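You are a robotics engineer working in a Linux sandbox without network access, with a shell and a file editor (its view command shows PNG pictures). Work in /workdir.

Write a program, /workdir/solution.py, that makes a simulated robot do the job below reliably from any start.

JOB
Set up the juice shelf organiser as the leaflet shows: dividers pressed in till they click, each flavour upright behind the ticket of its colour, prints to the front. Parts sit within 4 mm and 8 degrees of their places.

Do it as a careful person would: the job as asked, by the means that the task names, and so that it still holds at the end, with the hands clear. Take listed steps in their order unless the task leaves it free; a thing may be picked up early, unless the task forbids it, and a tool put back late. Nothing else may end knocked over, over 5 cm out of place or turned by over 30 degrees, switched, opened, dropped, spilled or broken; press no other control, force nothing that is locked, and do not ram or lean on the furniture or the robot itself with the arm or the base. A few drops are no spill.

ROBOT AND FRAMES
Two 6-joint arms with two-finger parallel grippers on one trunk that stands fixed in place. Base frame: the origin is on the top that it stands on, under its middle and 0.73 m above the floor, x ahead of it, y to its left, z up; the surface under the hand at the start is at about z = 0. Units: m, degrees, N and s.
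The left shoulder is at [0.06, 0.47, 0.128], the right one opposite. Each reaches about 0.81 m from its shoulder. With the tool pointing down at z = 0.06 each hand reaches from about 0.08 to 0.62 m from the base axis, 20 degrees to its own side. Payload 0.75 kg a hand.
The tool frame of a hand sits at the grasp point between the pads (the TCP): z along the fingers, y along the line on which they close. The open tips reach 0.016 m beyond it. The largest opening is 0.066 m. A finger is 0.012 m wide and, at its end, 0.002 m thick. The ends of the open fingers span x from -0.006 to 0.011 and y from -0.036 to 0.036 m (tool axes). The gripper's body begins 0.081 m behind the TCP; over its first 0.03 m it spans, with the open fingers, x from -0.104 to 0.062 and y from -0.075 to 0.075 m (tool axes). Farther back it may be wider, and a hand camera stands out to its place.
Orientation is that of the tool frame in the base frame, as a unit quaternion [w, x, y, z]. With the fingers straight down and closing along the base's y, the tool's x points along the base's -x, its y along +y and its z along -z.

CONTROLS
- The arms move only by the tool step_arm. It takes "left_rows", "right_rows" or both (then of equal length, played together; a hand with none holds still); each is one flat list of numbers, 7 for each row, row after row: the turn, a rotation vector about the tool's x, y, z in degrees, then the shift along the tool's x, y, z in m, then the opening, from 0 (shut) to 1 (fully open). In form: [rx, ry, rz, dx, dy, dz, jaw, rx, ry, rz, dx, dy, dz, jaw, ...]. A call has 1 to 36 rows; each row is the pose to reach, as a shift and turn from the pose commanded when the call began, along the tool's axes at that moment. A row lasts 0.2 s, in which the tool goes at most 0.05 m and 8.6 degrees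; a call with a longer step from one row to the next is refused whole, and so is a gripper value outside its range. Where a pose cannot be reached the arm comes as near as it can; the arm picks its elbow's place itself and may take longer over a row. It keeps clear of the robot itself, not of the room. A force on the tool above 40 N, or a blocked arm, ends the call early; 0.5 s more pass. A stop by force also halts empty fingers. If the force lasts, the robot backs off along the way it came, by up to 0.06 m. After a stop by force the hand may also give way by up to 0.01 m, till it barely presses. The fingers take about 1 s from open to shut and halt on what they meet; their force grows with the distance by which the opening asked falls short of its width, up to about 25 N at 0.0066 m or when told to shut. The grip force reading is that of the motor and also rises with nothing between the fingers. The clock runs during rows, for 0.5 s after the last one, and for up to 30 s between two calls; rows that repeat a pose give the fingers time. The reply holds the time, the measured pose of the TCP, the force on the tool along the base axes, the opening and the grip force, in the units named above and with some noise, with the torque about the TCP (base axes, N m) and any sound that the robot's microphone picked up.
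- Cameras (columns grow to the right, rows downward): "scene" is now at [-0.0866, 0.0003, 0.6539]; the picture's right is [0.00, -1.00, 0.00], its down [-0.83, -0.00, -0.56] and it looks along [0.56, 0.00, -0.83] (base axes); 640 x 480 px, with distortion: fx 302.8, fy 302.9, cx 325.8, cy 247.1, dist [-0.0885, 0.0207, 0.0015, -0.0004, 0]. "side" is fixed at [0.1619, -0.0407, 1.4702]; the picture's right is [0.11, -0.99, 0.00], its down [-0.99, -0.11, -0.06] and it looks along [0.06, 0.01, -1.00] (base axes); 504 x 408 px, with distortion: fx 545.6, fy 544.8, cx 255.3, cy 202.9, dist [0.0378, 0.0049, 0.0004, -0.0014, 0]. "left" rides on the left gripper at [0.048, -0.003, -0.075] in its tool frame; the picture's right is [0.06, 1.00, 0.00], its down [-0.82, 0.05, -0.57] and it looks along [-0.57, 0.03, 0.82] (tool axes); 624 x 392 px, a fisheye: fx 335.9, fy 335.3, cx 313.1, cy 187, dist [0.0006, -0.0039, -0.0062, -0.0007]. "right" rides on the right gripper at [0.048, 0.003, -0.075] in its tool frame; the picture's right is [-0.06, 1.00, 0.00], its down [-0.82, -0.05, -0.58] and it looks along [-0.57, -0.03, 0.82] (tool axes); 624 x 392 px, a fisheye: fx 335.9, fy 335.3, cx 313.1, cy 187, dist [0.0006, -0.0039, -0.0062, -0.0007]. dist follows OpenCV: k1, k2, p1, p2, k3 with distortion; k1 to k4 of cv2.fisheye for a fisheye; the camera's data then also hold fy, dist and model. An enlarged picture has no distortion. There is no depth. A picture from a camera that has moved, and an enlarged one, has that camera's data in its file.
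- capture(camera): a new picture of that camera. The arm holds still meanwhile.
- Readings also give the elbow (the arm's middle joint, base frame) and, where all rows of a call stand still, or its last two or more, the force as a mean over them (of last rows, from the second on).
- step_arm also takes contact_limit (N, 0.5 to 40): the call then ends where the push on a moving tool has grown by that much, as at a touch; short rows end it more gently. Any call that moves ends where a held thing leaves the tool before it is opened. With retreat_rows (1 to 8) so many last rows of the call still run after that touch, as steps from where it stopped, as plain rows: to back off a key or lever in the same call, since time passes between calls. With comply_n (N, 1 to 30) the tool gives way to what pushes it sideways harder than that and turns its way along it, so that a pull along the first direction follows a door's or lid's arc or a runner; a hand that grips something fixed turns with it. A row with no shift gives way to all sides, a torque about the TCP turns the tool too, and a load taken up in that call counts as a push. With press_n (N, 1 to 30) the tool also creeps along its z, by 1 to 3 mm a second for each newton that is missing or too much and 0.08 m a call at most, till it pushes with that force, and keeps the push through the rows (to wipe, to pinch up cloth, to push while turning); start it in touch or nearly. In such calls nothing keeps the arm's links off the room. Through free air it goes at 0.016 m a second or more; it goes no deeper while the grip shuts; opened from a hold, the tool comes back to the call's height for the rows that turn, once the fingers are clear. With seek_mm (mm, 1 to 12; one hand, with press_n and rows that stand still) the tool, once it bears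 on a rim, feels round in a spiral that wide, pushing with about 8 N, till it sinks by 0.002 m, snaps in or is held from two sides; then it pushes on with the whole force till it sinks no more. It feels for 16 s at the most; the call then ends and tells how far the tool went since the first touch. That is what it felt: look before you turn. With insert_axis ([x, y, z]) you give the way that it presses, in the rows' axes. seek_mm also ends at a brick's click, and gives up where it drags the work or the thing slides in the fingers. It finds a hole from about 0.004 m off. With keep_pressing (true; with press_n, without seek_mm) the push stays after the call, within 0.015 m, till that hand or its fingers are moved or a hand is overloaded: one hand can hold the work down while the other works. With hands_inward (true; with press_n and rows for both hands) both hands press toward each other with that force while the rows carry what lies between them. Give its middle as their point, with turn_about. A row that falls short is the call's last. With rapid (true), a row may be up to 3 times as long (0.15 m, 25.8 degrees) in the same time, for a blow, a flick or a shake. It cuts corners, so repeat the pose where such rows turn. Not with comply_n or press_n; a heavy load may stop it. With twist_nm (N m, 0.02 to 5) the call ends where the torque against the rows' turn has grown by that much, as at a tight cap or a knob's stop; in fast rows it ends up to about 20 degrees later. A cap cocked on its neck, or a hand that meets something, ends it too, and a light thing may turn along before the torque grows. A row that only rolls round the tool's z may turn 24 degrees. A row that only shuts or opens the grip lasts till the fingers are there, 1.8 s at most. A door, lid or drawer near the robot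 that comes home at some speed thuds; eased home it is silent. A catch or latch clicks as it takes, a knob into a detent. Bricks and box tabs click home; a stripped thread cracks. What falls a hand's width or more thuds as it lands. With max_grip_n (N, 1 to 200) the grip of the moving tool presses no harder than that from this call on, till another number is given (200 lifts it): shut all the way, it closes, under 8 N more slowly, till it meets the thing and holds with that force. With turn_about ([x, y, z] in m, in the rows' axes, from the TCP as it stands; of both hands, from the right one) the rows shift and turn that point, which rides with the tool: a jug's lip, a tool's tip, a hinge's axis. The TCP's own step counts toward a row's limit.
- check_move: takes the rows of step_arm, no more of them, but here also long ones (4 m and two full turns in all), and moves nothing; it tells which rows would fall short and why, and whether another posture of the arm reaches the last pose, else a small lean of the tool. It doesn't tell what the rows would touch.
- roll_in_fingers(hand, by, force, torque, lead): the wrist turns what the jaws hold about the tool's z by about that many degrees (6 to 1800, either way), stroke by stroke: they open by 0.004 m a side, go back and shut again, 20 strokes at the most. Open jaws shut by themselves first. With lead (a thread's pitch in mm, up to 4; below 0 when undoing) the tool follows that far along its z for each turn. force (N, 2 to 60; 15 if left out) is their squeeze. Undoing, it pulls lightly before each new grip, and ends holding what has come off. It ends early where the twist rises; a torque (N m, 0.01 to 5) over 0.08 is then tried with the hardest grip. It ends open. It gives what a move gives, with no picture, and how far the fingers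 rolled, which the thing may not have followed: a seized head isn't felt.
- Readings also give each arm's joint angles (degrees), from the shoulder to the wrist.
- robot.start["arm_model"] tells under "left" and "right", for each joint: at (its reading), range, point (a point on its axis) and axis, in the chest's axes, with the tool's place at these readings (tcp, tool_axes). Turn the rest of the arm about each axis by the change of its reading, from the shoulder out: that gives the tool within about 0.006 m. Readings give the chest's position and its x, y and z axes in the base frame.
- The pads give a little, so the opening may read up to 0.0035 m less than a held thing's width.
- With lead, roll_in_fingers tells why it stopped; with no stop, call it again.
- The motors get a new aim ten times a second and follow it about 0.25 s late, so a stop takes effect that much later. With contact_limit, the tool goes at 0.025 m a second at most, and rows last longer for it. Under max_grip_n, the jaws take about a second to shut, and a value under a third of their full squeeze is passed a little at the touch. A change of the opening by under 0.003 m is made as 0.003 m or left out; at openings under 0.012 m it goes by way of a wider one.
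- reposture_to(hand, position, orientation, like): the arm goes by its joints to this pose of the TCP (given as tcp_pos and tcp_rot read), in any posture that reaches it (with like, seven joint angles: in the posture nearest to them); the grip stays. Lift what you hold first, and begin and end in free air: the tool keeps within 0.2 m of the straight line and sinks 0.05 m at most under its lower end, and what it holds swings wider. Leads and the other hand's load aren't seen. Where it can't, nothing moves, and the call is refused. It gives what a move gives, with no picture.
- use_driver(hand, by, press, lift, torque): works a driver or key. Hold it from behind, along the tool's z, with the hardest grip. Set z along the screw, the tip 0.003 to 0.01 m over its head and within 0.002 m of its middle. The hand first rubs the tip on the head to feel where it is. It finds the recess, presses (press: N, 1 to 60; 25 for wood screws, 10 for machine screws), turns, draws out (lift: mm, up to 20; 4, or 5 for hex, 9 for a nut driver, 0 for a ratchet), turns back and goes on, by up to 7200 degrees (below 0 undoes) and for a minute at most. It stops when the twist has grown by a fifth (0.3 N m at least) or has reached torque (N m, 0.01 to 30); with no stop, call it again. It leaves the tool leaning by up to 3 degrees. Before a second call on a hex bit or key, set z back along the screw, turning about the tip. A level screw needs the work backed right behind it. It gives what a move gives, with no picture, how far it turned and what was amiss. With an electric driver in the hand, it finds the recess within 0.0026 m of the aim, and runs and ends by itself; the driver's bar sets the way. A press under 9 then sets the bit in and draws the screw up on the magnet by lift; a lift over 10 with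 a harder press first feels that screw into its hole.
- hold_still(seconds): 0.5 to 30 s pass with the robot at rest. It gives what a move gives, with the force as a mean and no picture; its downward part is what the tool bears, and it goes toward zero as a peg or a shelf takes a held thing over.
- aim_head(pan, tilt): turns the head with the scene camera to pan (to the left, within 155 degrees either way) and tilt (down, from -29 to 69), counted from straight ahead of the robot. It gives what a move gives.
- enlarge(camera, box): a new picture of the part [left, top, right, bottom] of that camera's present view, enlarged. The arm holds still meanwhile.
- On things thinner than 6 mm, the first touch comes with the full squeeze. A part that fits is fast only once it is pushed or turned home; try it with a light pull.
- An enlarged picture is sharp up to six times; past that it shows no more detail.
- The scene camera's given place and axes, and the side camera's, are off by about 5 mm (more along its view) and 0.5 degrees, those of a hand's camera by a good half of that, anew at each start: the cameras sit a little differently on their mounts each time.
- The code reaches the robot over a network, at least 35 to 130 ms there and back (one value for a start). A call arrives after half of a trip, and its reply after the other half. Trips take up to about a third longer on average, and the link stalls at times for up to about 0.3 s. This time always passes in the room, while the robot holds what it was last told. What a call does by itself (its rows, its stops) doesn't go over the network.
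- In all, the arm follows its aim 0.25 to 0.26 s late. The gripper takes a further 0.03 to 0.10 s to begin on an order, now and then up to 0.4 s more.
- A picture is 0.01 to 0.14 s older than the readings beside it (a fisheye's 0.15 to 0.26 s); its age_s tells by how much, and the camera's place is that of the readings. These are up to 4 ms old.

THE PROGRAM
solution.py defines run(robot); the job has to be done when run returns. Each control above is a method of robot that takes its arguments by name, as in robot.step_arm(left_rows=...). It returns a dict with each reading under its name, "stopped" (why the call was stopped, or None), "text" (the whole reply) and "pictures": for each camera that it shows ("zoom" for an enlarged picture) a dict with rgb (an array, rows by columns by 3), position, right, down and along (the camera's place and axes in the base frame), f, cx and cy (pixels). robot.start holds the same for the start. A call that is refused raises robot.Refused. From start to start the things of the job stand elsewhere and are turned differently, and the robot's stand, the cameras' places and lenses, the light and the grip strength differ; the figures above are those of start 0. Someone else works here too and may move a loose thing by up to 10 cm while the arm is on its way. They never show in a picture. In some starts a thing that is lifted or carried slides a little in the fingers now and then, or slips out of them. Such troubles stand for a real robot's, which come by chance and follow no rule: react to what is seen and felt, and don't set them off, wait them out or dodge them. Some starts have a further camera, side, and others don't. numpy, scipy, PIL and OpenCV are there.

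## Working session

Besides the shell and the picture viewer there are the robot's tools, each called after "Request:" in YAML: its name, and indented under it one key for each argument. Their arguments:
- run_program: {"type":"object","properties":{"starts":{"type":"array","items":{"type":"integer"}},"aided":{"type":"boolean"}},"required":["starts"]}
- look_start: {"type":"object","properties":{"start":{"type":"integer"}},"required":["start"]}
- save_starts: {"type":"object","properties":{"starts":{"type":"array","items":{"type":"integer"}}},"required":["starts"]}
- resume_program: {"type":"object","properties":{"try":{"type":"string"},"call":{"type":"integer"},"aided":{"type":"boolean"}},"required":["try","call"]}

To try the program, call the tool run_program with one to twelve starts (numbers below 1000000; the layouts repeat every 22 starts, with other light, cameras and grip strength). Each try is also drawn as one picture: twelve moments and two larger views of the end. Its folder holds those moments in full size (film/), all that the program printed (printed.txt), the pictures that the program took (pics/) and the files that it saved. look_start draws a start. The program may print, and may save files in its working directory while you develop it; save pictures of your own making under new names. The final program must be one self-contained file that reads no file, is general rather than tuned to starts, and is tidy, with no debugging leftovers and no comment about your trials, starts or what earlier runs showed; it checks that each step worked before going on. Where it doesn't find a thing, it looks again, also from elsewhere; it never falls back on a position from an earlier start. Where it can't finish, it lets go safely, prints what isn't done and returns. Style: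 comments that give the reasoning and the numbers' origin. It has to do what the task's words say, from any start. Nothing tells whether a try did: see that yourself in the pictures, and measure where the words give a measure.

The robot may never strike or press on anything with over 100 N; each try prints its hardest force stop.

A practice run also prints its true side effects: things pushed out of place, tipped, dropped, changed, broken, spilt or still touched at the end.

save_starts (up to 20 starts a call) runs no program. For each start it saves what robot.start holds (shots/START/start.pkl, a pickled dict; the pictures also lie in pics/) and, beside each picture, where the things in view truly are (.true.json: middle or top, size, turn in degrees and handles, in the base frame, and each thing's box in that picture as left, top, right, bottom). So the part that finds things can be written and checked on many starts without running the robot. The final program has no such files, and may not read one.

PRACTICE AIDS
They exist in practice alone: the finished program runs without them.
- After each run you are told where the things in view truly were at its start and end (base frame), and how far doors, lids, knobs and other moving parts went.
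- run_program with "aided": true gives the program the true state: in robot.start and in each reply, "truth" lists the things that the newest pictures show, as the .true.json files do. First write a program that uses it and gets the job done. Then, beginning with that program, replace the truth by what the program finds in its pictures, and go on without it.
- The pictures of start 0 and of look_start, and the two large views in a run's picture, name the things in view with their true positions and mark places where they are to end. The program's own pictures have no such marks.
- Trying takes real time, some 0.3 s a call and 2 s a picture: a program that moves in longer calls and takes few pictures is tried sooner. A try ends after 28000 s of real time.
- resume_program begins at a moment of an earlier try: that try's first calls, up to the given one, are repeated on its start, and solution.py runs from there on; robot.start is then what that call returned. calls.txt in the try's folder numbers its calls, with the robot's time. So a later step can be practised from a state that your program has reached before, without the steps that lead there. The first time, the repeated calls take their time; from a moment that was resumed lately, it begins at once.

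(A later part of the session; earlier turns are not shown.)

```bash
cd /workdir && cat ck ends; echo ----; cat exp/acc4.py; echo ----; tail -30 exp/ends.txt
```

```text
#!/usr/bin/env python3
# lines: start deck_x deck_y yaw, then x y yaw of the six cartons (mm) -> error of each in the deck's frame
import sys,math
for line in sys.stdin:
    v=[float(x) for x in line.split()]
    if not v: continue
    c,s=math.cos(math.radians(v[3])),math.sin(math.radians(v[3])); out=[]
    for i in range(4,len(v),3):
        x0,y0=v[i]-v[1],v[i+1]-v[2]; x,y=c*x0+s*y0,-s*x0+c*y0; g=(round(x/66)*66,-1 if y>-21 else -41)
        out.append('%d/%d:%.1fmm,%.0fd'%(*g,math.dist((x,y),g),abs((v[i+2]-v[3]+180)%360-180)))
    print(int(v[0]),*out)
#!/bin/sh
# ./ends RUNPREFIX : the last moment of each try, cropped round the deck, in v/ends.jpg
cd /workdir; ./py - "$1" <<'P'
import cv2,glob,sys,numpy as np
ims=[]
for d in sorted(glob.glob('runs/%s_*'%sys.argv[1])):
    im=cv2.imread(sorted(glob.glob(d+'/film/*.png'))[-1]); h,w=im.shape[:2]
    im=cv2.resize(im[int(.36*h):int(.78*h),int(.36*w):int(.66*w)],(345,360),interpolation=cv2.INTER_CUBIC)
    cv2.putText(im,d.split('start')[1],(4,18),0,.6,(0,255,255),2); ims.append(im)
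cv2.imwrite('v/ends.jpg',np.hstack(ims))
P
----
# deck pose fitted to deck, stops, tickets and dividers (less rounding noise), then the cartons' errors
import numpy as np,sys
np.set_printoptions(precision=1,suppress=True,linewidth=150)
E=[]
for l in open('exp/ends.txt'):
    a,b,c=l.split('|'); s,x,y,yaw=map(float,a.split()); P=np.array(b.split(),float).reshape(-1,2); C=np.array(c.split(),float).reshape(-1,2)
    z=lambda A:A[:,0]+1j*A[:,1]
    o,r=x+1j*y,np.exp(1j*np.radians(yaw)); p=np.r_[o,z(P)]
    G=np.array([0]+[k+36j for k in(-66,0,66)]+[k-66j for k in(-66,0,66)]+[-99,-33,33,99]); g=G[np.abs(((p-o)/r)[:,None]-G).argmin(1)]
    w=np.where(g.imag==0,1,.25); pm,gm=np.average(p,weights=w),np.average(g,weights=w); r=(w*(p-pm)*np.conj(g-gm)).sum(); r/=abs(r); o=pm-r*gm
    c=(z(C)-o)/r; G=np.array([k+1j*j for j in(-1,-41) for k in(-66,0,66)]); e=np.array([c[np.abs(c-k).argmin()]-k for k in G]); E.append(e)
    print(int(s),np.abs(e),'others max %.1f'%np.abs((p-o)/r-g).max())
E=np.array(E)
for n,e in(('back',E[:,:3]),('front',E[:,3:])): print(n,'mean %.2f %.2f sd %.2f %.2f'%(e.real.mean(),e.imag.mean(),e.real.std(),e.imag.std()))
----
122 228 4 180|162 -31 228 -31 294 -31 294 70 229 70 163 70 129 4 195 4 261 4|294 47 228 45 164 6 294 5 228 5 164 46
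123 236 40 8|165 66 231 75 296 84 179 -35 245 -26 310 -16 268 45 203 35 138 26|171 31 236 40 300 48 175 -10 242 -2 306 7
124 231 6 172|161 -20 226 -29 292 -38 305 64 239 71 175 82 198 10 264 2 329 -7|301 39 238 47 170 56 297 -1 232 7 167 16
126 240 -1 166|295 -51 168 -19 232 -35 320 47 256 63 192 80 144 23 208 7 272 -9|305 -14 251 40 186 56 314 24 241 1 176 17
127 234 -1 177|232 -37 297 -40 166 -33 304 61 237 66 172 68 135 4 201 1 267 -3|300 -4 237 39 169 43 302 35 233 0 167 3
128 220 34 4|284 74 218 70 152 65 159 -37 225 -31 291 -27 253 37 187 32 122 27|159 -12 219 36 287 40 157 29 224 -6 290 -1
129 212 7 -169|153 -40 283 -15 218 -27 265 84 200 72 135 60 115 -11 179 1 244 13|269 59 206 48 147 -4 278 22 212 8 140 35
130 228 -13 169|156 -36 286 -60 221 -48 306 40 241 52 176 63 131 5 195 -7 260 -20|300 16 226 -13 162 0 292 -24 234 28 171 40
131 225 -8 -178|159 -45 226 -43 292 -41 289 60 222 58 156 57 126 -11 192 -9 258 -7|288 -7 225 -7 158 -11 288 37 223 34 159 31
132 238 5 166|230 -29 166 -14 294 -45 318 53 253 70 190 85 142 29 206 13 270 -3|312 31 239 3 175 21 303 -10 248 43 186 62
133 222 35 -7|292 62 226 70 161 79 148 -22 213 -30 278 -40 320 22 255 31 189 40|152 2 217 -5 281 -17 156 42 223 35 287 25
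134 232 39 5|228 74 294 80 163 68 173 -35 238 -27 304 -21 265 42 199 36 133 29|168 32 231 38 297 45 170 -9 238 -4 302 4
135 235 -16 173|165 -43 296 -59 230 -51 309 41 243 49 178 57 137 -4 202 -12 268 -20|308 18 242 25 174 33 301 -22 235 -15 170 -7
136 220 -3 -172|290 -29 225 -38 159 -47 276 72 211 62 146 53 122 -17 187 -8 252 2|286 6 215 37 155 -13 280 46 220 -4 150 28
137 221 -9 -174|225 -45 291 -37 160 -51 280 63 215 56 149 49 123 -20 188 -13 254 -6|282 39 220 -9 152 25 286 -4 215 31 155 -17
```

Request:
run_program:
  starts: [138,139,140,141,142]

```text
start 138: the program ran to its end; ended at 1432 s after 654 calls; force stops 0; side effects: none; picture: runs/056_start138/film.png
truly, at the start (base frame, m): lane deck middle [0.303, 0.094, 0.008], turned 13.0 degrees; back stop middle [0.441, 0.35, 0.045], turned -35.0 degrees; back stop middle [0.359, 0.214, 0.022], turned 16.0 degrees; back stop middle [0.45, 0.21, 0.014], turned -37.0 degrees; guava shelf ticket middle [0.256, 0.284, 0.031], turned -79.0 degrees; litchi shelf ticket middle [0.227, 0.432, 0.031], turned -79.0 degrees; orange shelf ticket middle [0.241, 0.358, 0.031], turned -79.0 degrees; guava drink carton middle [0.106, -0.159, 0.06], turned 100.0 degrees; litchi drink carton middle [0.178, -0.15, 0.06], turned -27.0 degrees; orange drink carton middle [0.27, -0.394, 0.068], turned -169.0 degrees; guava drink carton middle [0.464, -0.064, 0.019], turned -28.0 degrees; litchi drink carton middle [0.371, -0.493, 0.027], turned 91.0 degrees; orange drink carton middle [0.493, -0.323, 0.068], turned 55.0 degrees; lane divider middle [0.388, 0.493, 0.034], turned -79.0 degrees; lane divider middle [0.395, 0.458, 0.034], turned -79.0 degrees; lane divider middle [0.402, 0.423,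 0.034], turned -79.0 degrees
truly, at the end (base frame, m): lane deck middle [0.228, 0.035, 0.008], turned 3.0 degrees; back stop middle [0.226, 0.07, 0.042], turned 4.0 degrees; back stop middle [0.161, 0.067, 0.042], turned 3.0 degrees; back stop middle [0.292, 0.073, 0.042], turned 3.0 degrees; guava shelf ticket middle [0.165, -0.034, 0.027], turned 3.0 degrees; litchi shelf ticket middle [0.231, -0.032, 0.027], turned 3.0 degrees; orange shelf ticket middle [0.297, -0.027, 0.027], turned 3.0 degrees; guava drink carton middle [0.162, 0.032, 0.076], turned 2.0 degrees; litchi drink carton middle [0.229, 0.035, 0.076], turned 3.0 degrees; orange drink carton middle [0.294, 0.038, 0.076], turned 2.0 degrees; guava drink carton middle [0.163, -0.01, 0.076], turned 3.0 degrees; litchi drink carton middle [0.229, -0.007, 0.076], turned 3.0 degrees; orange drink carton middle [0.294, -0.002, 0.076], turned 2.0 degrees; lane divider middle [0.327, 0.04, 0.03], turned 3.0 degrees; lane divider middle [0.261, 0.037, 0.03], turned -177.0 degrees; lane divider middle [0.195, 0.034, 0.03], turned -178.0 degrees
The organiser is set up.

start 139: the program ran to its end; ended at 1507 s after 686 calls; force stops 0; side effects: none; picture: runs/056_start139/film.png
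truly, at the start (base frame, m): lane deck middle [0.383, 0.0, 0.008], turned 172.0 degrees; back stop middle [0.459, 0.55, 0.014], turned 174.0 degrees; back stop middle [0.505, 0.215, 0.036], turned 82.0 degrees; back stop middle [0.538, 0.5, 0.036], turned -88.0 degrees; guava shelf ticket middle [0.265, 0.28, 0.031], turned -90.0 degrees; litchi shelf ticket middle [0.265, 0.43, 0.031], turned -90.0 degrees; orange shelf ticket middle [0.265, 0.355, 0.031], turned -90.0 degrees; guava drink carton middle [0.134, -0.296, 0.06], turned 65.0 degrees; litchi drink carton middle [0.162, -0.178, 0.06], turned -9.0 degrees; orange drink carton middle [0.256, -0.171, 0.068], turned 99.0 degrees; guava drink carton middle [0.55, -0.481, 0.021], turned -142.0 degrees; litchi drink carton middle [0.39, -0.069, 0.035], turned 10.0 degrees; orange drink carton middle [0.37, -0.325, 0.068], turned -15.0 degrees; lane divider middle [0.435, 0.46, 0.034], turned -90.0 degrees; lane divider middle [0.435, 0.424, 0.034], turned -90.0 degrees; lane divider middle [0.435, 0.388, 0.034], turned -90.0 degrees
truly, at the end (base frame, m): lane deck middle [0.229, -0.005, 0.008], turned 175.0 degrees; back stop middle [0.161, -0.034, 0.042], turned 177.0 degrees; back stop middle [0.292, -0.045, 0.042], turned 175.0 degrees; back stop middle [0.227, -0.039, 0.042], turned 176.0 degrees; guava shelf ticket middle [0.3, 0.057, 0.027], turned 175.0 degrees; litchi shelf ticket middle [0.235, 0.061, 0.027], turned 175.0 degrees; orange shelf ticket middle [0.169, 0.068, 0.027], turned 175.0 degrees; guava drink carton middle [0.294, -0.008, 0.076], turned 175.0 degrees; litchi drink carton middle [0.231, 0.037, 0.076], turned 174.0 degrees; orange drink carton middle [0.164, 0.002, 0.076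], turned 179.0 degrees; guava drink carton middle [0.298, 0.031, 0.076], turned 175.0 degrees; litchi drink carton middle [0.23, -0.006, 0.076], turned 175.0 degrees; orange drink carton middle [0.168, 0.044, 0.076], turned 175.0 degrees; lane divider middle [0.131, 0.004, 0.03], turned 175.0 degrees; lane divider middle [0.197, -0.002, 0.03], turned 175.0 degrees; lane divider middle [0.262, -0.007, 0.03], turned 175.0 degrees
The organiser is set up.

start 140: the program ran to its end; ended at 1308 s after 611 calls; force stops 0; side effects: none; picture: runs/056_start140/film.png
truly, at the start (base frame, m): lane deck middle [0.272, 0.015, 0.008], turned 69.0 degrees; back stop middle [0.333, 0.206, 0.036], turned -147.0 degrees; back stop middle [0.466, 0.319, 0.042], turned -94.0 degrees; back stop middle [0.41, 0.501, 0.036], turned -60.0 degrees; guava shelf ticket middle [0.265, 0.28, 0.031], turned -90.0 degrees; litchi shelf ticket middle [0.265, 0.43, 0.031], turned -90.0 degrees; orange shelf ticket middle [0.265, 0.355, 0.031], turned -90.0 degrees; guava drink carton middle [0.144, -0.249, 0.019], turned 119.0 degrees; litchi drink carton middle [0.294, -0.393, 0.068], turned 83.0 degrees; orange drink carton middle [0.129, -0.325, 0.024], turned -3.0 degrees; guava drink carton middle [0.5, -0.294, 0.068], turned -92.0 degrees; litchi drink carton middle [0.349, -0.274, 0.068], turned -66.0 degrees; orange drink carton middle [0.402, -0.178, 0.068], turned -122.0 degrees; lane divider middle [0.435, 0.46, 0.034], turned -90.0 degrees; lane divider middle [0.435, 0.424, 0.034], turned -90.0 degrees; lane divider middle [0.435, 0.388, 0.034], turned -90.0 degrees
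truly, at the end (base frame, m): lane deck middle [0.225, 0.006, 0.008], turned 170.0 degrees; back stop middle [0.154, -0.018, 0.042], turned 170.0 degrees; back stop middle [0.284, -0.041, 0.042], turned 170.0 degrees; back stop middle [0.219, -0.029, 0.042], turned 170.0 degrees; guava shelf ticket middle [0.302, 0.059, 0.027], turned 170.0 degrees; litchi shelf ticket middle [0.237, 0.07, 0.027], turned 170.0 degrees; orange shelf ticket middle [0.172, 0.082, 0.027], turned 170.0 degrees; guava drink carton middle [0.297, 0.034, 0.076], turned 170.0 degrees; litchi drink carton middle [0.224, 0.006, 0.076], turned 170.0 degrees; orange drink carton middle [0.166, 0.058, 0.076], turned 170.0 degrees; guava drink carton middle [0.29, -0.005, 0.076], turned 169.0 degrees; litchi drink carton middle [0.234, 0.047, 0.076], turned 170.0 degrees; orange drink carton middle [0.161, 0.018, 0.076], turned 170.0 degrees; lane divider middle [0.193, 0.011, 0.03], turned 170.0 degrees; lane divider middle [0.258, 0.0, 0.03], turned 170.0 degrees; lane divider middle [0.323, -0.011, 0.03], turned 170.0 degrees
The organiser is set up.

start 141: the program ran to its end; ended at 1356 s after 630 calls; force stops 0; side effects: none; picture: runs/056_start141/film.png
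truly, at the start (base frame, m): lane deck middle [0.275, 0.034, 0.008], turned -7.0 degrees; back stop middle [0.463, 0.257, 0.044], turned -19.0 degrees; back stop middle [0.306, 0.145, 0.024], turned -37.0 degrees; back stop middle [0.254, 0.297, 0.026], turned 58.0 degrees; guava shelf ticket middle [0.215, 0.23, 0.031], turned -90.0 degrees; litchi shelf ticket middle [0.215, 0.38, 0.031], turned -90.0 degrees; orange shelf ticket middle [0.214, 0.305, 0.031], turned -90.0 degrees; guava drink carton middle [0.076, -0.312, 0.06], turned -148.0 degrees; litchi drink carton middle [0.222, -0.217, 0.068], turned -106.0 degrees; orange drink carton middle [0.114, -0.242, 0.06], turned -174.0 degrees; guava drink carton middle [0.549, -0.266, 0.024], turned 29.0 degrees; litchi drink carton middle [0.325, -0.188, 0.068], turned -48.0 degrees; orange drink carton middle [0.296, -0.423, 0.068], turned -153.0 degrees; lane divider middle [0.385, 0.41, 0.034], turned -90.0 degrees; lane divider middle [0.385, 0.374, 0.034], turned -90.0 degrees; lane divider middle [0.385, 0.338, 0.034], turned -90.0 degrees
truly, at the end (base frame, m): lane deck middle [0.227, 0.03, 0.008], turned 1.0 degrees; back stop middle [0.227, 0.065, 0.042], turned 1.0 degrees; back stop middle [0.161, 0.064, 0.042], turned 1.0 degrees; back stop middle [0.292, 0.065, 0.042], turned 1.0 degrees; guava shelf ticket middle [0.161, -0.037, 0.027], turned 1.0 degrees; litchi shelf ticket middle [0.227, -0.036, 0.027], turned 1.0 degrees; orange shelf ticket middle [0.294, -0.036, 0.027], turned 1.0 degrees; guava drink carton middle [0.161, 0.027, 0.076], turned 1.0 degrees; litchi drink carton middle [0.226, -0.013, 0.076], turned 1.0 degrees; orange drink carton middle [0.294, 0.028, 0.076],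 turned 1.0 degrees; guava drink carton middle [0.162, -0.012, 0.076], turned 1.0 degrees; litchi drink carton middle [0.228, 0.029, 0.076], turned 1.0 degrees; orange drink carton middle [0.294, -0.012, 0.076], turned 1.0 degrees; lane divider middle [0.326, 0.031, 0.03], turned 1.0 degrees; lane divider middle [0.26, 0.03, 0.03], turned -179.0 degrees; lane divider middle [0.194, 0.029, 0.03], turned -179.0 degrees
The organiser is set up.

start 142: the program ran to its end; ended at 1417 s after 661 calls; force stops 0; side effects: none; picture: runs/056_start142/film.png
truly, at the start (base frame, m): lane deck middle [0.339, -0.04, 0.008], turned -31.0 degrees; back stop middle [0.343, 0.236, 0.044], turned -180.0 degrees; back stop middle [0.495, 0.227, 0.044], turned -171.0 degrees; back stop middle [0.395, 0.076, 0.005], turned 176.0 degrees; guava shelf ticket middle [0.251, 0.21, 0.031], turned -94.0 degrees; litchi shelf ticket middle [0.262, 0.36, 0.031], turned -94.0 degrees; orange shelf ticket middle [0.257, 0.285, 0.031], turned -94.0 degrees; guava drink carton middle [0.269, -0.323, 0.068], turned 95.0 degrees; litchi drink carton middle [0.16, -0.348, 0.06], turned -135.0 degrees; orange drink carton middle [0.273, -0.166, 0.024], turned 97.0 degrees; guava drink carton middle [0.598, -0.36, 0.019], turned 103.0 degrees; litchi drink carton middle [0.5, -0.145, 0.019], turned 21.0 degrees; orange drink carton middle [0.407, -0.338, 0.068], turned 153.0 degrees; lane divider middle [0.434, 0.377, 0.034], turned -94.0 degrees; lane divider middle [0.431, 0.341, 0.034], turned -94.0 degrees; lane divider middle [0.429, 0.305, 0.034], turned -94.0 degrees
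truly, at the end (base frame, m): lane deck middle [0.225, 0.03, 0.008], turned 0.0 degrees; back stop middle [0.225, 0.066, 0.042], turned -1.0 degrees; back stop middle [0.291, 0.066, 0.042], turned 0.0 degrees; back stop middle [0.158, 0.066, 0.042], turned 0.0 degrees; guava shelf ticket middle [0.158, -0.036, 0.027], turned 0.0 degrees; litchi shelf ticket middle [0.225, -0.036, 0.027], turned 0.0 degrees; orange shelf ticket middle [0.291, -0.036, 0.027], turned 0.0 degrees; guava drink carton middle [0.16, 0.029, 0.076], turned 0.0 degrees; litchi drink carton middle [0.225, 0.031, 0.076], turned 1.0 degrees; orange drink carton middle [0.29, -0.012, 0.076], turned 0.0 degrees; guava drink carton middle [0.159, -0.012, 0.076], turned 0.0 degrees; litchi drink carton middle [0.225, -0.011, 0.076], turned 1.0 degrees; orange drink carton middle [0.288, 0.028, 0.076], turned 0.0 degrees; lane divider middle [0.324, 0.03, 0.03], turned 0.0 degrees; lane divider middle [0.258, 0.03, 0.03], turned 0.0 degrees; lane divider middle [0.192, 0.03, 0.03], turned 180.0 degrees
Looking again: the left hand has met something
The organiser is set up.
```

```bash
cd /workdir && cat src/*.py | cmp - solution.py && echo same_as_src
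cat >> exp/ends.txt <<'E'
138 228 35 3|226 70 161 67 292 73 165 -34 231 -32 297 -27 327 40 261 37 195 34|162 32 229 35 294 38 163 -10 229 -7 294 -2
139 229 -5 175|161 -34 292 -45 227 -39 300 57 235 61 169 68 131 4 197 -2 262 -7|294 -8 231 37 164 2 298 31 230 -6 168 44
140 225 6 170|154 -18 284 -41 219 -29 302 59 237 70 172 82 193 11 258 0 323 -11|297 34 224 6 166 58 290 -5 234 47 161 18
141 227 30 1|227 65 161 64 292 65 161 -37 227 -36 294 -36 326 31 260 30 194 29|161 27 226 -13 294 28 162 -12 228 29 294 -12
142 225 30 0|225 66 291 66 158 66 158 -36 225 -36 291 -36 324 30 258 30 192 30|160 29 225 31 290 -12 159 -12 225 -11 288 28
E
./py exp/acc4.py | tail -8; ./ends 056; ls runs/056_start142; cat runs/056_start142/printed.txt; grep -n -i "stop\|met" runs/056_start142/calls.txt | head -20
```

```text
same_as_src
137 [2.9 1.3 1.7 0.7 1.9 0.9] others max 1.2
138 [1.1 1.3 0.7 1.4 1.5 2. ] others max 1.2
139 [1.5 2.8 0.3 0.6 1.8 2.2] others max 1.3
140 [0.7 1.7 0.5 0.9 1.8 1.5] others max 0.8
141 [0.8 1.1 1.7 0.6 2.1 1.4] others max 1.4
142 [1.1 2.  3.1 1.  0.1 1.3] others max 0.9
back mean 0.13 0.47 sd 1.06 1.11
front mean -0.09 -0.46 sd 1.09 0.97
calls.txt
film
film.png
pics
printed.txt
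solution.py
Looking again: the left hand has met something
The organiser is set up.
```

View /workdir/v/ends.jpg

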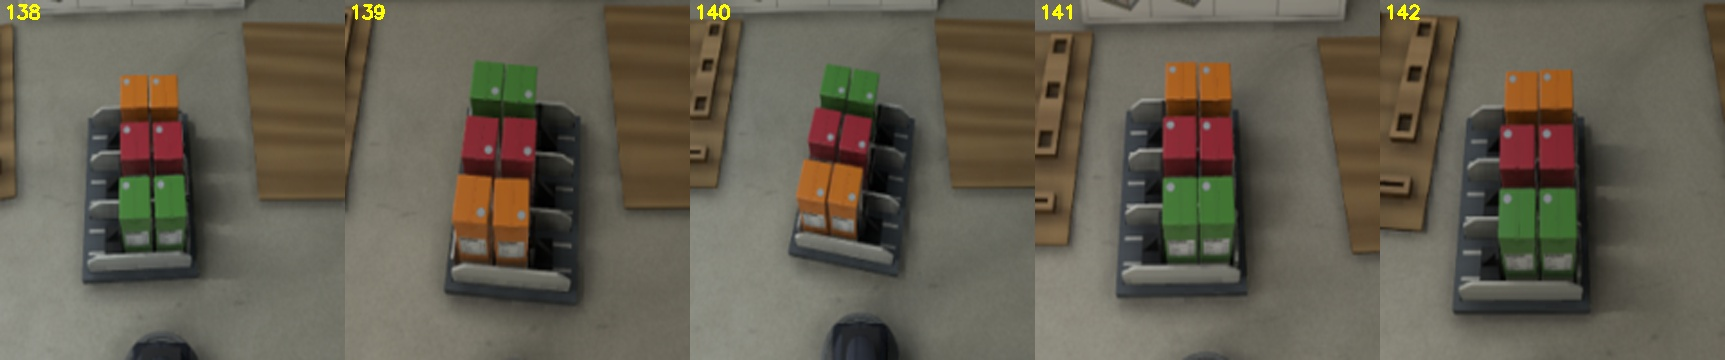

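```bash
cd /workdir && grep -n "has met something" -B28 -A6 solution.py | head -120; head -c 600 runs/056_start142/calls.txt; ls runs/056_start142/pics | wc -l; ls runs/056_start142/film
```

```text
1572-        """The joint path of a straight move to T, or None if some of it is out of reach."""
1573-        start = self.T if start is None else start
1574-        d = between(start, T)
1575-        count = 1 + int(max(np.linalg.norm(d[:3]) / 0.012, np.linalg.norm(d[3:]) / (6 * DEG)))
1576-        path = [self.joints(nudge(start, d * (k + 1) / count)) for k in range(count)]
1577-        if any(q is None for q in path) or np.abs(np.diff(path, axis=0)).max(initial=0) > 40 * DEG:
1578-            return None
1579-        return path
1580-
1581-    def go(self, *poses, **options):
1582-        """Straight moves from pose to pose."""
1583-        legs = [self.line(T, start) for start, T in zip((self.T,) + poses, poses)]
1584-        if not all(legs):
1585-            raise Trouble(f"the {self.hand} arm can't reach")
1586-        self.follow(*legs, **options)
1587-
1588-    def edge_to(self, T):
1589-        """A straight move in among things.  Friction hides a touch from the force reading, so it goes by stages and
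1590-        ends if the tool stays behind when told twice.  The arm gives 1 mm to 1.4 N, so that builds up 30 N at most."""
1591-        start, d = self.T, between(self.T, T)
1592-        count = 1 + int(np.linalg.norm(d[:3]) / 0.014)
1593-        for k in range(count):
1594-            stage = nudge(start, d * (k + 1) / count)
1595-            for _ in range(2):
1596-                self.go(stage, speed=0.04)
1597-                if between(self.T, stage)[:3] @ unit(d[:3]) < 6 * MM:
1598-                    break
1599-            else:
1600:                raise Trouble(f"the {self.hand} hand has met something")
1601-
1602-    def settle(self, T, within=MM):
1603-        """Corrects the tool's place till the readings put it at T; height counts half.  Each move scatters by
1604-        about 0.6 mm, so there is no use in asking for less."""
1605-        for _ in range(4):
1606-            d, q = between(self.T, T), self.joints(T)
1 1.8 s reposture_to
2 3.9 s reposture_to
3 5.0 s aim_head
4 5.1 s capture
5 5.2 s enlarge
6 5.3 s enlarge
7 5.4 s enlarge
8 5.5 s enlarge
9 5.6 s enlarge
10 5.7 s enlarge
11 5.8 s enlarge
12 5.9 s enlarge
13 6.0 s enlarge
14 6.1 s enlarge
15 6.2 s enlarge
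16 6.3 s enlarge
17 26.9 s step_arm
18 34.5 s step_arm
19 34.6 s enlarge
20 40.7 s step_arm
21 40.8 s enlarge
22 46.1 s step_arm
23 46.2 s enlarge
24 51.5 s step_arm
25 51.6 s enlarge
26 56.1 s step_arm
27 56.2 s enlarge
28 60.7 s step_arm
29 60.8 s enlarge
30 65.1 s step_arm
31 66.1 s step_arm
32 72.1 s step_arm
33 72.2 s enlarge
34 76.7 s 348
00_0s.png
01_46s.png
02_90s.png
03_164s.png
04_238s.png
05_336s.png
06_471s.png
07_657s.png
08_873s.png
09_1076s.png
10_1260s.png
11_1417s.png
```

View /workdir/runs/056_start142/film.png

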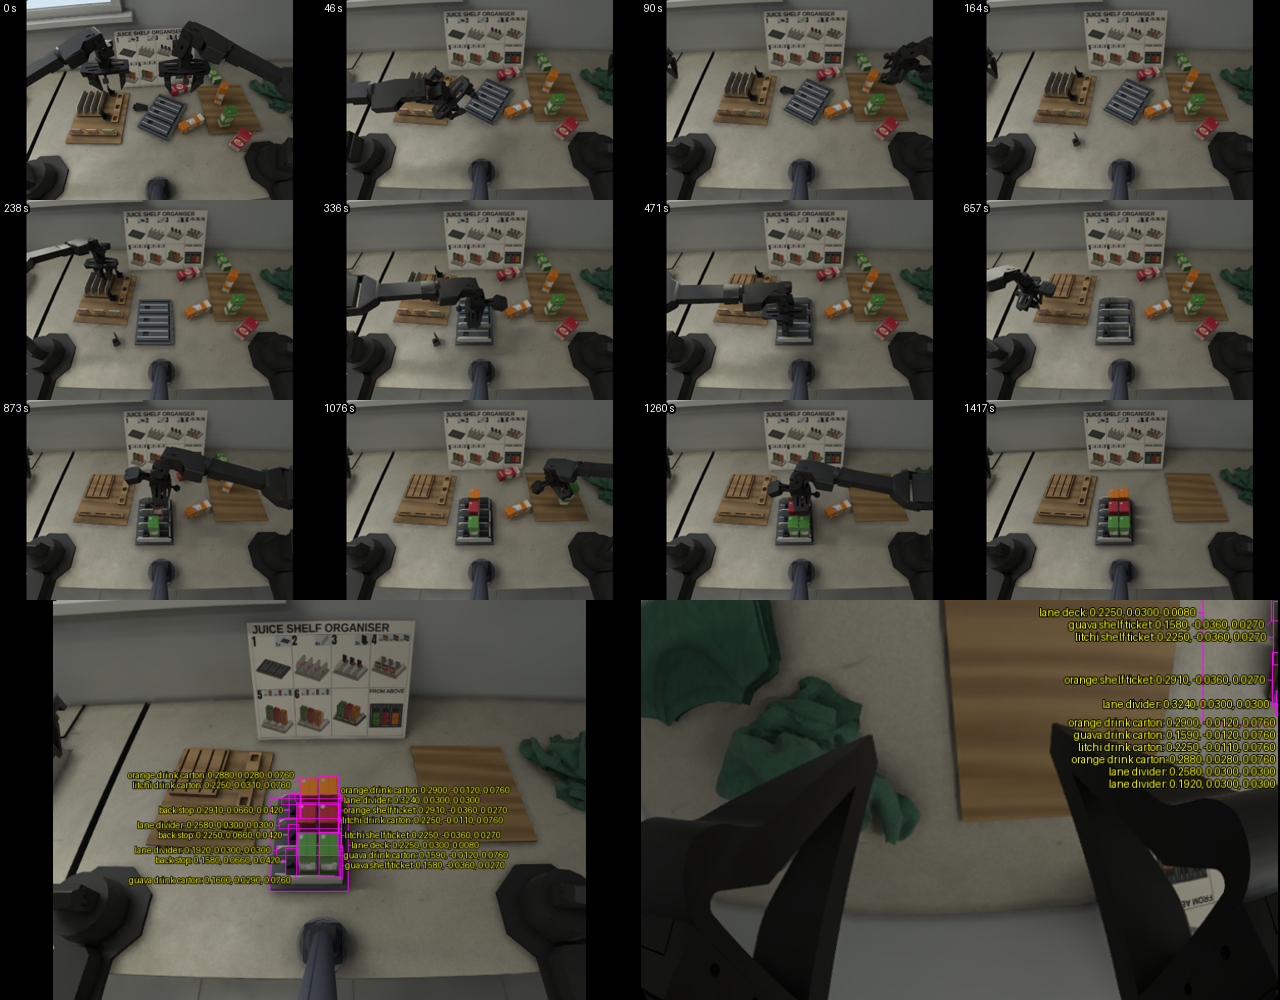

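Request:
run_program:
  starts: [143,144,145,146,147]

```text
start 143: the program ran to its end; ended at 1446 s after 653 calls; force stops 0; side effects: none; picture: runs/057_start143/film.png
truly, at the start (base frame, m): lane deck middle [0.287, -0.06, 0.008], turned 84.0 degrees; back stop middle [0.372, 0.258, 0.045], turned 32.0 degrees; back stop middle [0.495, 0.202, 0.018], turned 118.0 degrees; back stop middle [0.274, 0.258, 0.045], turned -51.0 degrees; guava shelf ticket middle [0.215, 0.23, 0.031], turned -90.0 degrees; litchi shelf ticket middle [0.215, 0.38, 0.031], turned -90.0 degrees; orange shelf ticket middle [0.215, 0.305, 0.031], turned -90.0 degrees; guava drink carton middle [0.107, -0.24, 0.06], turned 10.0 degrees; litchi drink carton middle [0.21, -0.379, 0.068], turned 3.0 degrees; orange drink carton middle [0.255, -0.315, 0.068], turned 43.0 degrees; guava drink carton middle [0.297, -0.554, 0.028], turned 92.0 degrees; litchi drink carton middle [0.425, -0.233, 0.068], turned 117.0 degrees; orange drink carton middle [0.422, -0.346, 0.068], turned -151.0 degrees; lane divider middle [0.385, 0.41, 0.034], turned -90.0 degrees; lane divider middle [0.385, 0.374, 0.034], turned -90.0 degrees; lane divider middle [0.385, 0.338, 0.034], turned -90.0 degrees
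truly, at the end (base frame, m): lane deck middle [0.23, -0.012, 0.008], turned 168.0 degrees; back stop middle [0.222, -0.047, 0.042], turned 167.0 degrees; back stop middle [0.158, -0.033, 0.042], turned 168.0 degrees; back stop middle [0.287, -0.061, 0.042], turned 167.0 degrees; guava shelf ticket middle [0.308, 0.038, 0.027], turned 168.0 degrees; litchi shelf ticket middle [0.244, 0.052, 0.027], turned 168.0 degrees; orange shelf ticket middle [0.18, 0.068, 0.027], turned 168.0 degrees; guava drink carton middle [0.294, -0.026, 0.076], turned 167.0 degrees; litchi drink carton middle [0.229, -0.012, 0.076], turned 167.0 degrees; orange drink carton middle [0.173, 0.042, 0.076], turned 168.0 degrees; guava drink carton middle [0.303, 0.012, 0.076], turned 168.0 degrees; litchi drink carton middle [0.237, 0.029, 0.076], turned 167.0 degrees; orange drink carton middle [0.165, 0.003, 0.076], turned 168.0 degrees; lane divider middle [0.133, 0.009, 0.03], turned 168.0 degrees; lane divider middle [0.198, -0.005, 0.03], turned 168.0 degrees; lane divider middle [0.262, -0.019, 0.03], turned 168.0 degrees
The organiser is set up.

start 144: the program ran to its end; ended at 1362 s after 622 calls; force stops 0; side effects: none; picture: runs/057_start144/film.png
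truly, at the start (base frame, m): lane deck middle [0.343, 0.044, 0.008], turned -80.0 degrees; back stop middle [0.574, 0.324, 0.014], turned 69.0 degrees; back stop middle [0.327, 0.332, 0.044], turned -76.0 degrees; back stop middle [0.344, 0.27, 0.046], turned -90.0 degrees; guava shelf ticket middle [0.265, 0.28, 0.031], turned -90.0 degrees; litchi shelf ticket middle [0.265, 0.43, 0.031], turned -90.0 degrees; orange shelf ticket middle [0.265, 0.355, 0.031], turned -90.0 degrees; guava drink carton middle [0.295, -0.451, 0.019], turned -178.0 degrees; litchi drink carton middle [0.129, -0.293, 0.06], turned -134.0 degrees; orange drink carton middle [0.165, -0.173, 0.06], turned 60.0 degrees; guava drink carton middle [0.52, -0.296, 0.068], turned 71.0 degrees; litchi drink carton middle [0.324, -0.289, 0.068], turned 171.0 degrees; orange drink carton middle [0.36, -0.364, 0.068], turned -172.0 degrees; lane divider middle [0.435, 0.46, 0.034], turned -90.0 degrees; lane divider middle [0.435, 0.424, 0.034], turned -90.0 degrees; lane divider middle [0.435, 0.388, 0.034], turned -90.0 degrees
truly, at the end (base frame, m): lane deck middle [0.229, -0.002, 0.008], turned 178.0 degrees; back stop middle [0.162, -0.035, 0.042], turned 178.0 degrees; back stop middle [0.227, -0.038, 0.042], turned 178.0 degrees; back stop middle [0.293, -0.041, 0.042], turned 178.0 degrees; guava shelf ticket middle [0.298, 0.062, 0.027], turned 178.0 degrees; litchi shelf ticket middle [0.232, 0.065, 0.027], turned 178.0 degrees; orange shelf ticket middle [0.166, 0.067, 0.027], turned 178.0 degrees; guava drink carton middle [0.298, 0.037, 0.076], turned 177.0 degrees; litchi drink carton middle [0.231, 0.04, 0.076], turned 178.0 degrees; orange drink carton middle [0.166,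 0.042, 0.076], turned 177.0 degrees; guava drink carton middle [0.295, -0.003, 0.076], turned 177.0 degrees; litchi drink carton middle [0.231, -0.001, 0.076], turned 177.0 degrees; orange drink carton middle [0.164, 0.001, 0.076], turned 178.0 degrees; lane divider middle [0.13, 0.002, 0.03], turned 177.0 degrees; lane divider middle [0.196, -0.001, 0.03], turned 177.0 degrees; lane divider middle [0.262, -0.004, 0.03], turned 178.0 degrees
The organiser is set up.

start 145: the program ran to its end; ended at 1217 s after 591 calls; force stops 0; side effects: none; picture: runs/057_start145/film.png
truly, at the start (base frame, m): lane deck middle [0.288, 0.062, 0.008], turned 16.0 degrees; back stop middle [0.454, 0.262, 0.044], turned -105.0 degrees; back stop middle [0.405, 0.351, 0.042], turned -68.0 degrees; back stop middle [0.335, 0.206, 0.036], turned -161.0 degrees; guava shelf ticket middle [0.251, 0.288, 0.031], turned -82.0 degrees; litchi shelf ticket middle [0.229, 0.436, 0.031], turned -82.0 degrees; orange shelf ticket middle [0.24, 0.362, 0.031], turned -82.0 degrees; guava drink carton middle [0.279, -0.152, 0.068], turned 138.0 degrees; litchi drink carton middle [0.228, -0.312, 0.068], turned -170.0 degrees; orange drink carton middle [0.074, -0.143, 0.06], turned 64.0 degrees; guava drink carton middle [0.511, -0.331, 0.068], turned -169.0 degrees; litchi drink carton middle [0.375, -0.346, 0.068], turned -20.0 degrees; orange drink carton middle [0.492, -0.18, 0.068], turned 70.0 degrees; lane divider middle [0.393, 0.49, 0.034], turned -82.0 degrees; lane divider middle [0.398, 0.455, 0.034], turned -82.0 degrees; lane divider middle [0.403, 0.419, 0.034], turned -82.0 degrees
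truly, at the end (base frame, m): lane deck middle [0.231, 0.046, 0.008], turned 7.0 degrees; back stop middle [0.161, 0.072, 0.042], turned 7.0 degrees; back stop middle [0.226, 0.081, 0.042], turned 7.0 degrees; back stop middle [0.292, 0.089, 0.042], turned 8.0 degrees; guava shelf ticket middle [0.174, -0.028, 0.027], turned 7.0 degrees; litchi shelf ticket middle [0.239, -0.021, 0.027], turned 7.0 degrees; orange shelf ticket middle [0.305, -0.011, 0.027], turned 7.0 degrees; guava drink carton middle [0.171, -0.006, 0.076], turned 8.0 degrees; litchi drink carton middle [0.231, 0.045, 0.076], turned 7.0 degrees; orange drink carton middle [0.296, 0.053, 0.076], turned 8.0 degrees; guava drink carton middle [0.166, 0.036, 0.076], turned 8.0 degrees; litchi drink carton middle [0.236, 0.005, 0.076], turned 7.0 degrees; orange drink carton middle [0.301, 0.014, 0.076], turned 8.0 degrees; lane divider middle [0.264, 0.05, 0.03], turned -173.0 degrees; lane divider middle [0.198, 0.042, 0.03], turned -173.0 degrees; lane divider middle [0.133, 0.033, 0.03], turned -173.0 degrees
The organiser is set up.

start 146: the program ran to its end; ended at 1489 s after 671 calls; force stops 0; side effects: none; picture: runs/057_start146/film.png
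truly, at the start (base frame, m): lane deck middle [0.375, -0.048, 0.008], turned 157.0 degrees; back stop middle [0.441, 0.231, 0.042], turned 177.0 degrees; back stop middle [0.362, 0.147, 0.045], turned -117.0 degrees; back stop middle [0.331, 0.232, 0.041], turned -177.0 degrees; guava shelf ticket middle [0.219, 0.196, 0.031], turned -92.0 degrees; litchi shelf ticket middle [0.224, 0.346, 0.031], turned -92.0 degrees; orange shelf ticket middle [0.221, 0.271, 0.031], turned -92.0 degrees; guava drink carton middle [0.465, -0.514, 0.023], turned 72.0 degrees; litchi drink carton middle [0.19, -0.586, 0.019], turned -27.0 degrees; orange drink carton middle [0.206, -0.255, 0.068], turned 86.0 degrees; guava drink carton middle [0.481, -0.411, 0.068], turned 179.0 degrees; litchi drink carton middle [0.331, -0.355, 0.068], turned 113.0 degrees; orange drink carton middle [0.392, -0.322, 0.068], turned -99.0 degrees; lane divider middle [0.395, 0.37, 0.034], turned -92.0 degrees; lane divider middle [0.394, 0.334, 0.034], turned -92.0 degrees; lane divider middle [0.392, 0.298, 0.034], turned -92.0 degrees
truly, at the end (base frame, m): lane deck middle [0.235, -0.002, 0.008], turned 172.0 degrees; back stop middle [0.295, -0.047, 0.042], turned 172.0 degrees; back stop middle [0.164, -0.027, 0.042], turned 172.0 degrees; back stop middle [0.23, -0.036, 0.042], turned 172.0 degrees; guava shelf ticket middle [0.309, 0.054, 0.027], turned 172.0 degrees; litchi shelf ticket middle [0.244, 0.064, 0.027], turned 172.0 degrees; orange shelf ticket middle [0.179, 0.073, 0.027], turned 171.0 degrees; guava drink carton middle [0.307, 0.029, 0.076], turned 171.0 degrees; litchi drink carton middle [0.243, 0.039, 0.076], turned 171.0 degrees; orange drink carton middle [0.17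, 0.009, 0.076], turned 172.0 degrees; guava drink carton middle [0.299, -0.009, 0.076], turned 172.0 degrees; litchi drink carton middle [0.233, 0.001, 0.076], turned 171.0 degrees; orange drink carton middle [0.177, 0.05, 0.076], turned 171.0 degrees; lane divider middle [0.202, 0.003, 0.03], turned 171.0 degrees; lane divider middle [0.267, -0.007, 0.03], turned 171.0 degrees; lane divider middle [0.333, -0.016, 0.03], turned 172.0 degrees
The organiser is set up.

start 147: the program ran to its end; ended at 1445 s after 677 calls; force stops 0; side effects: none; picture: runs/057_start147/film.png
truly, at the start (base frame, m): lane deck middle [0.316, 0.031, 0.008], turned -10.0 degrees; back stop middle [0.484, 0.27, 0.046], turned -90.0 degrees; back stop middle [0.325, 0.349, 0.044], turned -59.0 degrees; back stop middle [0.429, 0.319, 0.042], turned 171.0 degrees; guava shelf ticket middle [0.265, 0.28, 0.031], turned -90.0 degrees; litchi shelf ticket middle [0.265, 0.43, 0.031], turned -90.0 degrees; orange shelf ticket middle [0.265, 0.355, 0.031], turned -90.0 degrees; guava drink carton middle [0.241, -0.067, 0.03], turned -169.0 degrees; litchi drink carton middle [0.174, -0.285, 0.06], turned -132.0 degrees; orange drink carton middle [0.131, -0.197, 0.06], turned -41.0 degrees; guava drink carton middle [0.324, -0.262, 0.068], turned 10.0 degrees; litchi drink carton middle [0.477, -0.287, 0.068], turned -120.0 degrees; orange drink carton middle [0.45, -0.395, 0.068], turned 135.0 degrees; lane divider middle [0.435, 0.46, 0.034], turned -90.0 degrees; lane divider middle [0.435, 0.424, 0.034], turned -90.0 degrees; lane divider middle [0.435, 0.388, 0.034], turned -90.0 degrees
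truly, at the end (base frame, m): lane deck middle [0.226, 0.04, 0.008], turned 2.0 degrees; back stop middle [0.159, 0.073, 0.042], turned 1.0 degrees; back stop middle [0.225, 0.074, 0.042], turned 2.0 degrees; back stop middle [0.291, 0.077, 0.042], turned 2.0 degrees; guava shelf ticket middle [0.162, -0.03, 0.027], turned 2.0 degrees; litchi shelf ticket middle [0.228, -0.026, 0.027], turned 2.0 degrees; orange shelf ticket middle [0.294, -0.024, 0.027], turned 2.0 degrees; guava drink carton middle [0.161, -0.004, 0.076], turned 2.0 degrees; litchi drink carton middle [0.227, 0.041, 0.076], turned 2.0 degrees; orange drink carton middle [0.292, 0.04, 0.076], turned 1.0 degrees; guava drink carton middle [0.161, 0.036, 0.076], turned 1.0 degrees; litchi drink carton middle [0.228, -0.003, 0.076], turned 2.0 degrees; orange drink carton middle [0.294, -0.001, 0.076], turned 2.0 degrees; lane divider middle [0.259, 0.041, 0.03], turned -178.0 degrees; lane divider middle [0.193, 0.039, 0.03], turned -178.0 degrees; lane divider middle [0.127, 0.037, 0.03], turned -178.0 degrees
Looking again: the back stop isn't where it was
The organiser is set up.
```

```bash
cd /workdir && cat src/*.py | cmp - solution.py && echo same_as_src
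grep -q '^143 ' exp/ends.txt || cat >> exp/ends.txt <<'E'
143 230 -12 168|222 -47 158 -33 287 -61 308 38 244 52 180 68 133 9 198 -5 262 -19|294 -26 229 -12 173 42 303 12 237 29 165 3
144 229 -2 178|162 -35 227 -38 293 -41 298 62 232 65 166 67 130 2 196 -1 262 -4|298 37 231 40 166 42 295 -3 231 -1 164 1
145 231 46 7|161 72 226 81 292 89 174 -28 239 -21 305 -11 264 50 198 42 133 33|171 -6 231 45 296 53 166 36 236 5 301 14
146 235 -2 172|295 -47 164 -27 230 -36 309 54 244 64 179 73 202 3 267 -7 333 -16|307 29 243 39 170 9 299 -9 233 1 177 50
147 226 40 2|159 73 225 74 291 77 162 -30 228 -26 294 -24 259 41 193 39 127 37|161 -4 227 41 292 40 161 36 228 -3 294 -1
E
./py exp/acc4.py | tail -24; ./ends 057; for d in runs/05[3-7]_*; do echo "$d: $(grep -v 'is set up' $d/printed.txt | tr '\n' ';')"; done; grep -n "isn't where it was" -B14 solution.py | head -70
```

```text
same_as_src
126 [2.  1.1 0.9 1.  1.5 1.1] others max 1.0
127 [0.5 1.  1.2 1.4 1.3 1.3] others max 1.2
128 [2.6 3.1 2.2 1.7 1.  1.3] others max 1.0
129 [2.3 0.4 0.3 0.6 1.8 0.7] others max 1.3
130 [1.1 2.2 1.3 1.4 1.9 0.7] others max 1.2
131 [3.6 0.3 2.3 2.3 1.  1.4] others max 1.3
132 [0.7 3.2 1.2 1.8 2.  2.5] others max 1.1
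133 [1.  1.5 0.4 1.6 0.8 2.9] others max 1.1
134 [1.9 1.  1.1 0.5 2.8 0.5] others max 1.6
135 [1.1 0.2 0.3 2.8 2.  0.6] others max 1.0
136 [1.7 2.1 1.9 1.2 1.2 1.4] others max 1.1
137 [2.9 1.3 1.7 0.7 1.9 0.9] others max 1.2
138 [1.1 1.3 0.7 1.4 1.5 2. ] others max 1.2
139 [1.5 2.8 0.3 0.6 1.8 2.2] others max 1.3
140 [0.7 1.7 0.5 0.9 1.8 1.5] others max 0.8
141 [0.8 1.1 1.7 0.6 2.1 1.4] others max 1.4
142 [1.1 2.  3.1 1.  0.1 1.3] others max 0.9
143 [1.1 1.5 0.7 2.  1.9 1.2] others max 1.5
144 [1.  2.  1.1 1.6 1.2 1.2] others max 1.2
145 [0.4 0.3 0.6 2.6 0.2 0.9] others max 1.3
146 [1.8 2.6 0.5 1.1 2.3 2.3] others max 1.5
147 [1.2 2.5 0.7 0.8 1.9 1.9] others max 1.7
back mean 0.15 0.37 sd 1.05 1.10
front mean -0.13 -0.49 sd 1.09 1.01
runs/053_start126: 
runs/053_start127: 
runs/053_start128: Looking again: stopped in row 5 (right hand): the held thing left the tool; the commanded pose is now the measured one;
runs/053_start129: 
runs/054_start130: 
runs/054_start131: 
runs/054_start132: 
runs/054_start133: Looking again: stopped in row 18 (right hand): the held thing left the tool; the commanded pose is now the measured one;
runs/055_start134: 
runs/055_start135: 
runs/055_start136: 
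runs/055_start137: Looking again: stopped in row 4 (right hand): the held thing left the tool; the commanded pose is now the measured one;
runs/056_start138: 
runs/056_start139: 
runs/056_start140: 
runs/056_start141: 
runs/056_start142: Looking again: the left hand has met something;
runs/057_start143: 
runs/057_start144: 
runs/057_start145: 
runs/057_start146: 
runs/057_start147: Looking again: the back stop isn't where it was;
2031-
2032-    def look(self, arm, flat=None, point=None):
2033-        """A picture from the hand.  A flat thing in it tells the tool's height and lean, and where that thing lies.
2034-        If too little of that shows, it will do that the head sees it in its place."""
2035-        view = arm.picture(point, 1.0)
2036-        modelled, arm.local = view.rig.T, np.eye(4)
2037-        view.blockers = hand_bodies(modelled, arm.opening)[:2] + arm.bodies()[7:]
2038-        # The arm's model is good to about 2 mm.
2039-        if flat and self.fix_rig(view, flat, (2 * MM, (0.3 * DEG, 0.3 * DEG, 0.7 * DEG))):
2040-            T = level_part(modelled @ inv(view.rig.T) @ flat.T)
2041-            view.rig.T = T @ inv(flat.T) @ view.rig.T
2042-            self.move_flat(flat, T)
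2043-            arm.local = view.rig.T @ inv(modelled)
2044-        elif flat and not self.lies_still(flat):
2045:            raise Trouble(f"the {flat.name} isn't where it was")
--
2208-            view.blockers = hand_bodies(view.rig.T, arm.opening)[:2]
2209-            sighting = self.sight_camera(arm, view, anchor)
2210-            if sighting:
2211-                arm.learn(q, *sighting)
2212-        if len(arm.sightings) < 3:
2213-            raise Trouble(f"the {arm.hand} hand's camera doesn't make out the deck")
2214-
2215-    def get_ready(self):
2216-        self.first_survey()
2217-        for arm in self.arms:
2218-            self.calibrate(arm)
2219-            self.park(arm)
2220-        # The arms were measured against the deck, so it must not have been moved meanwhile.
2221-        if not self.lies_still(self.deck):
2222:            raise Trouble("the deck isn't where it was")
--
2686-    # -- skills
2687-
2688-    def take(self, move, choose):
2689-        """Goes to a thing, looks at it, grips it and lifts it clear.  `choose` plans anew after the look."""
2690-        world, arm, body = self.world, move.arm, move.body
2691-        world.park(world.other(arm))
2692-        seen_from_afar = False
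2693-        for _ in range(6):
2694-            arm.jaw = move.access.opening / FULL_OPENING
2695-            world.travel(arm, body.T @ move.grip.tool @ shift(z=-move.access.back))
2696-            # From close by, a fold of cloth may hide a carton, and then the look from afar has to do.
2697-            if not (world.look_at(arm, body) or seen_from_afar and body.shape is CARTON):
2698-                if seen_from_afar or not (world.stand_off_from(body, [arm]) and world.look_at(arm, body)):
2699-                    world.lose(body, mirage=True)
2700:                    raise Trouble(f"the {body.name} isn't where it was")
```

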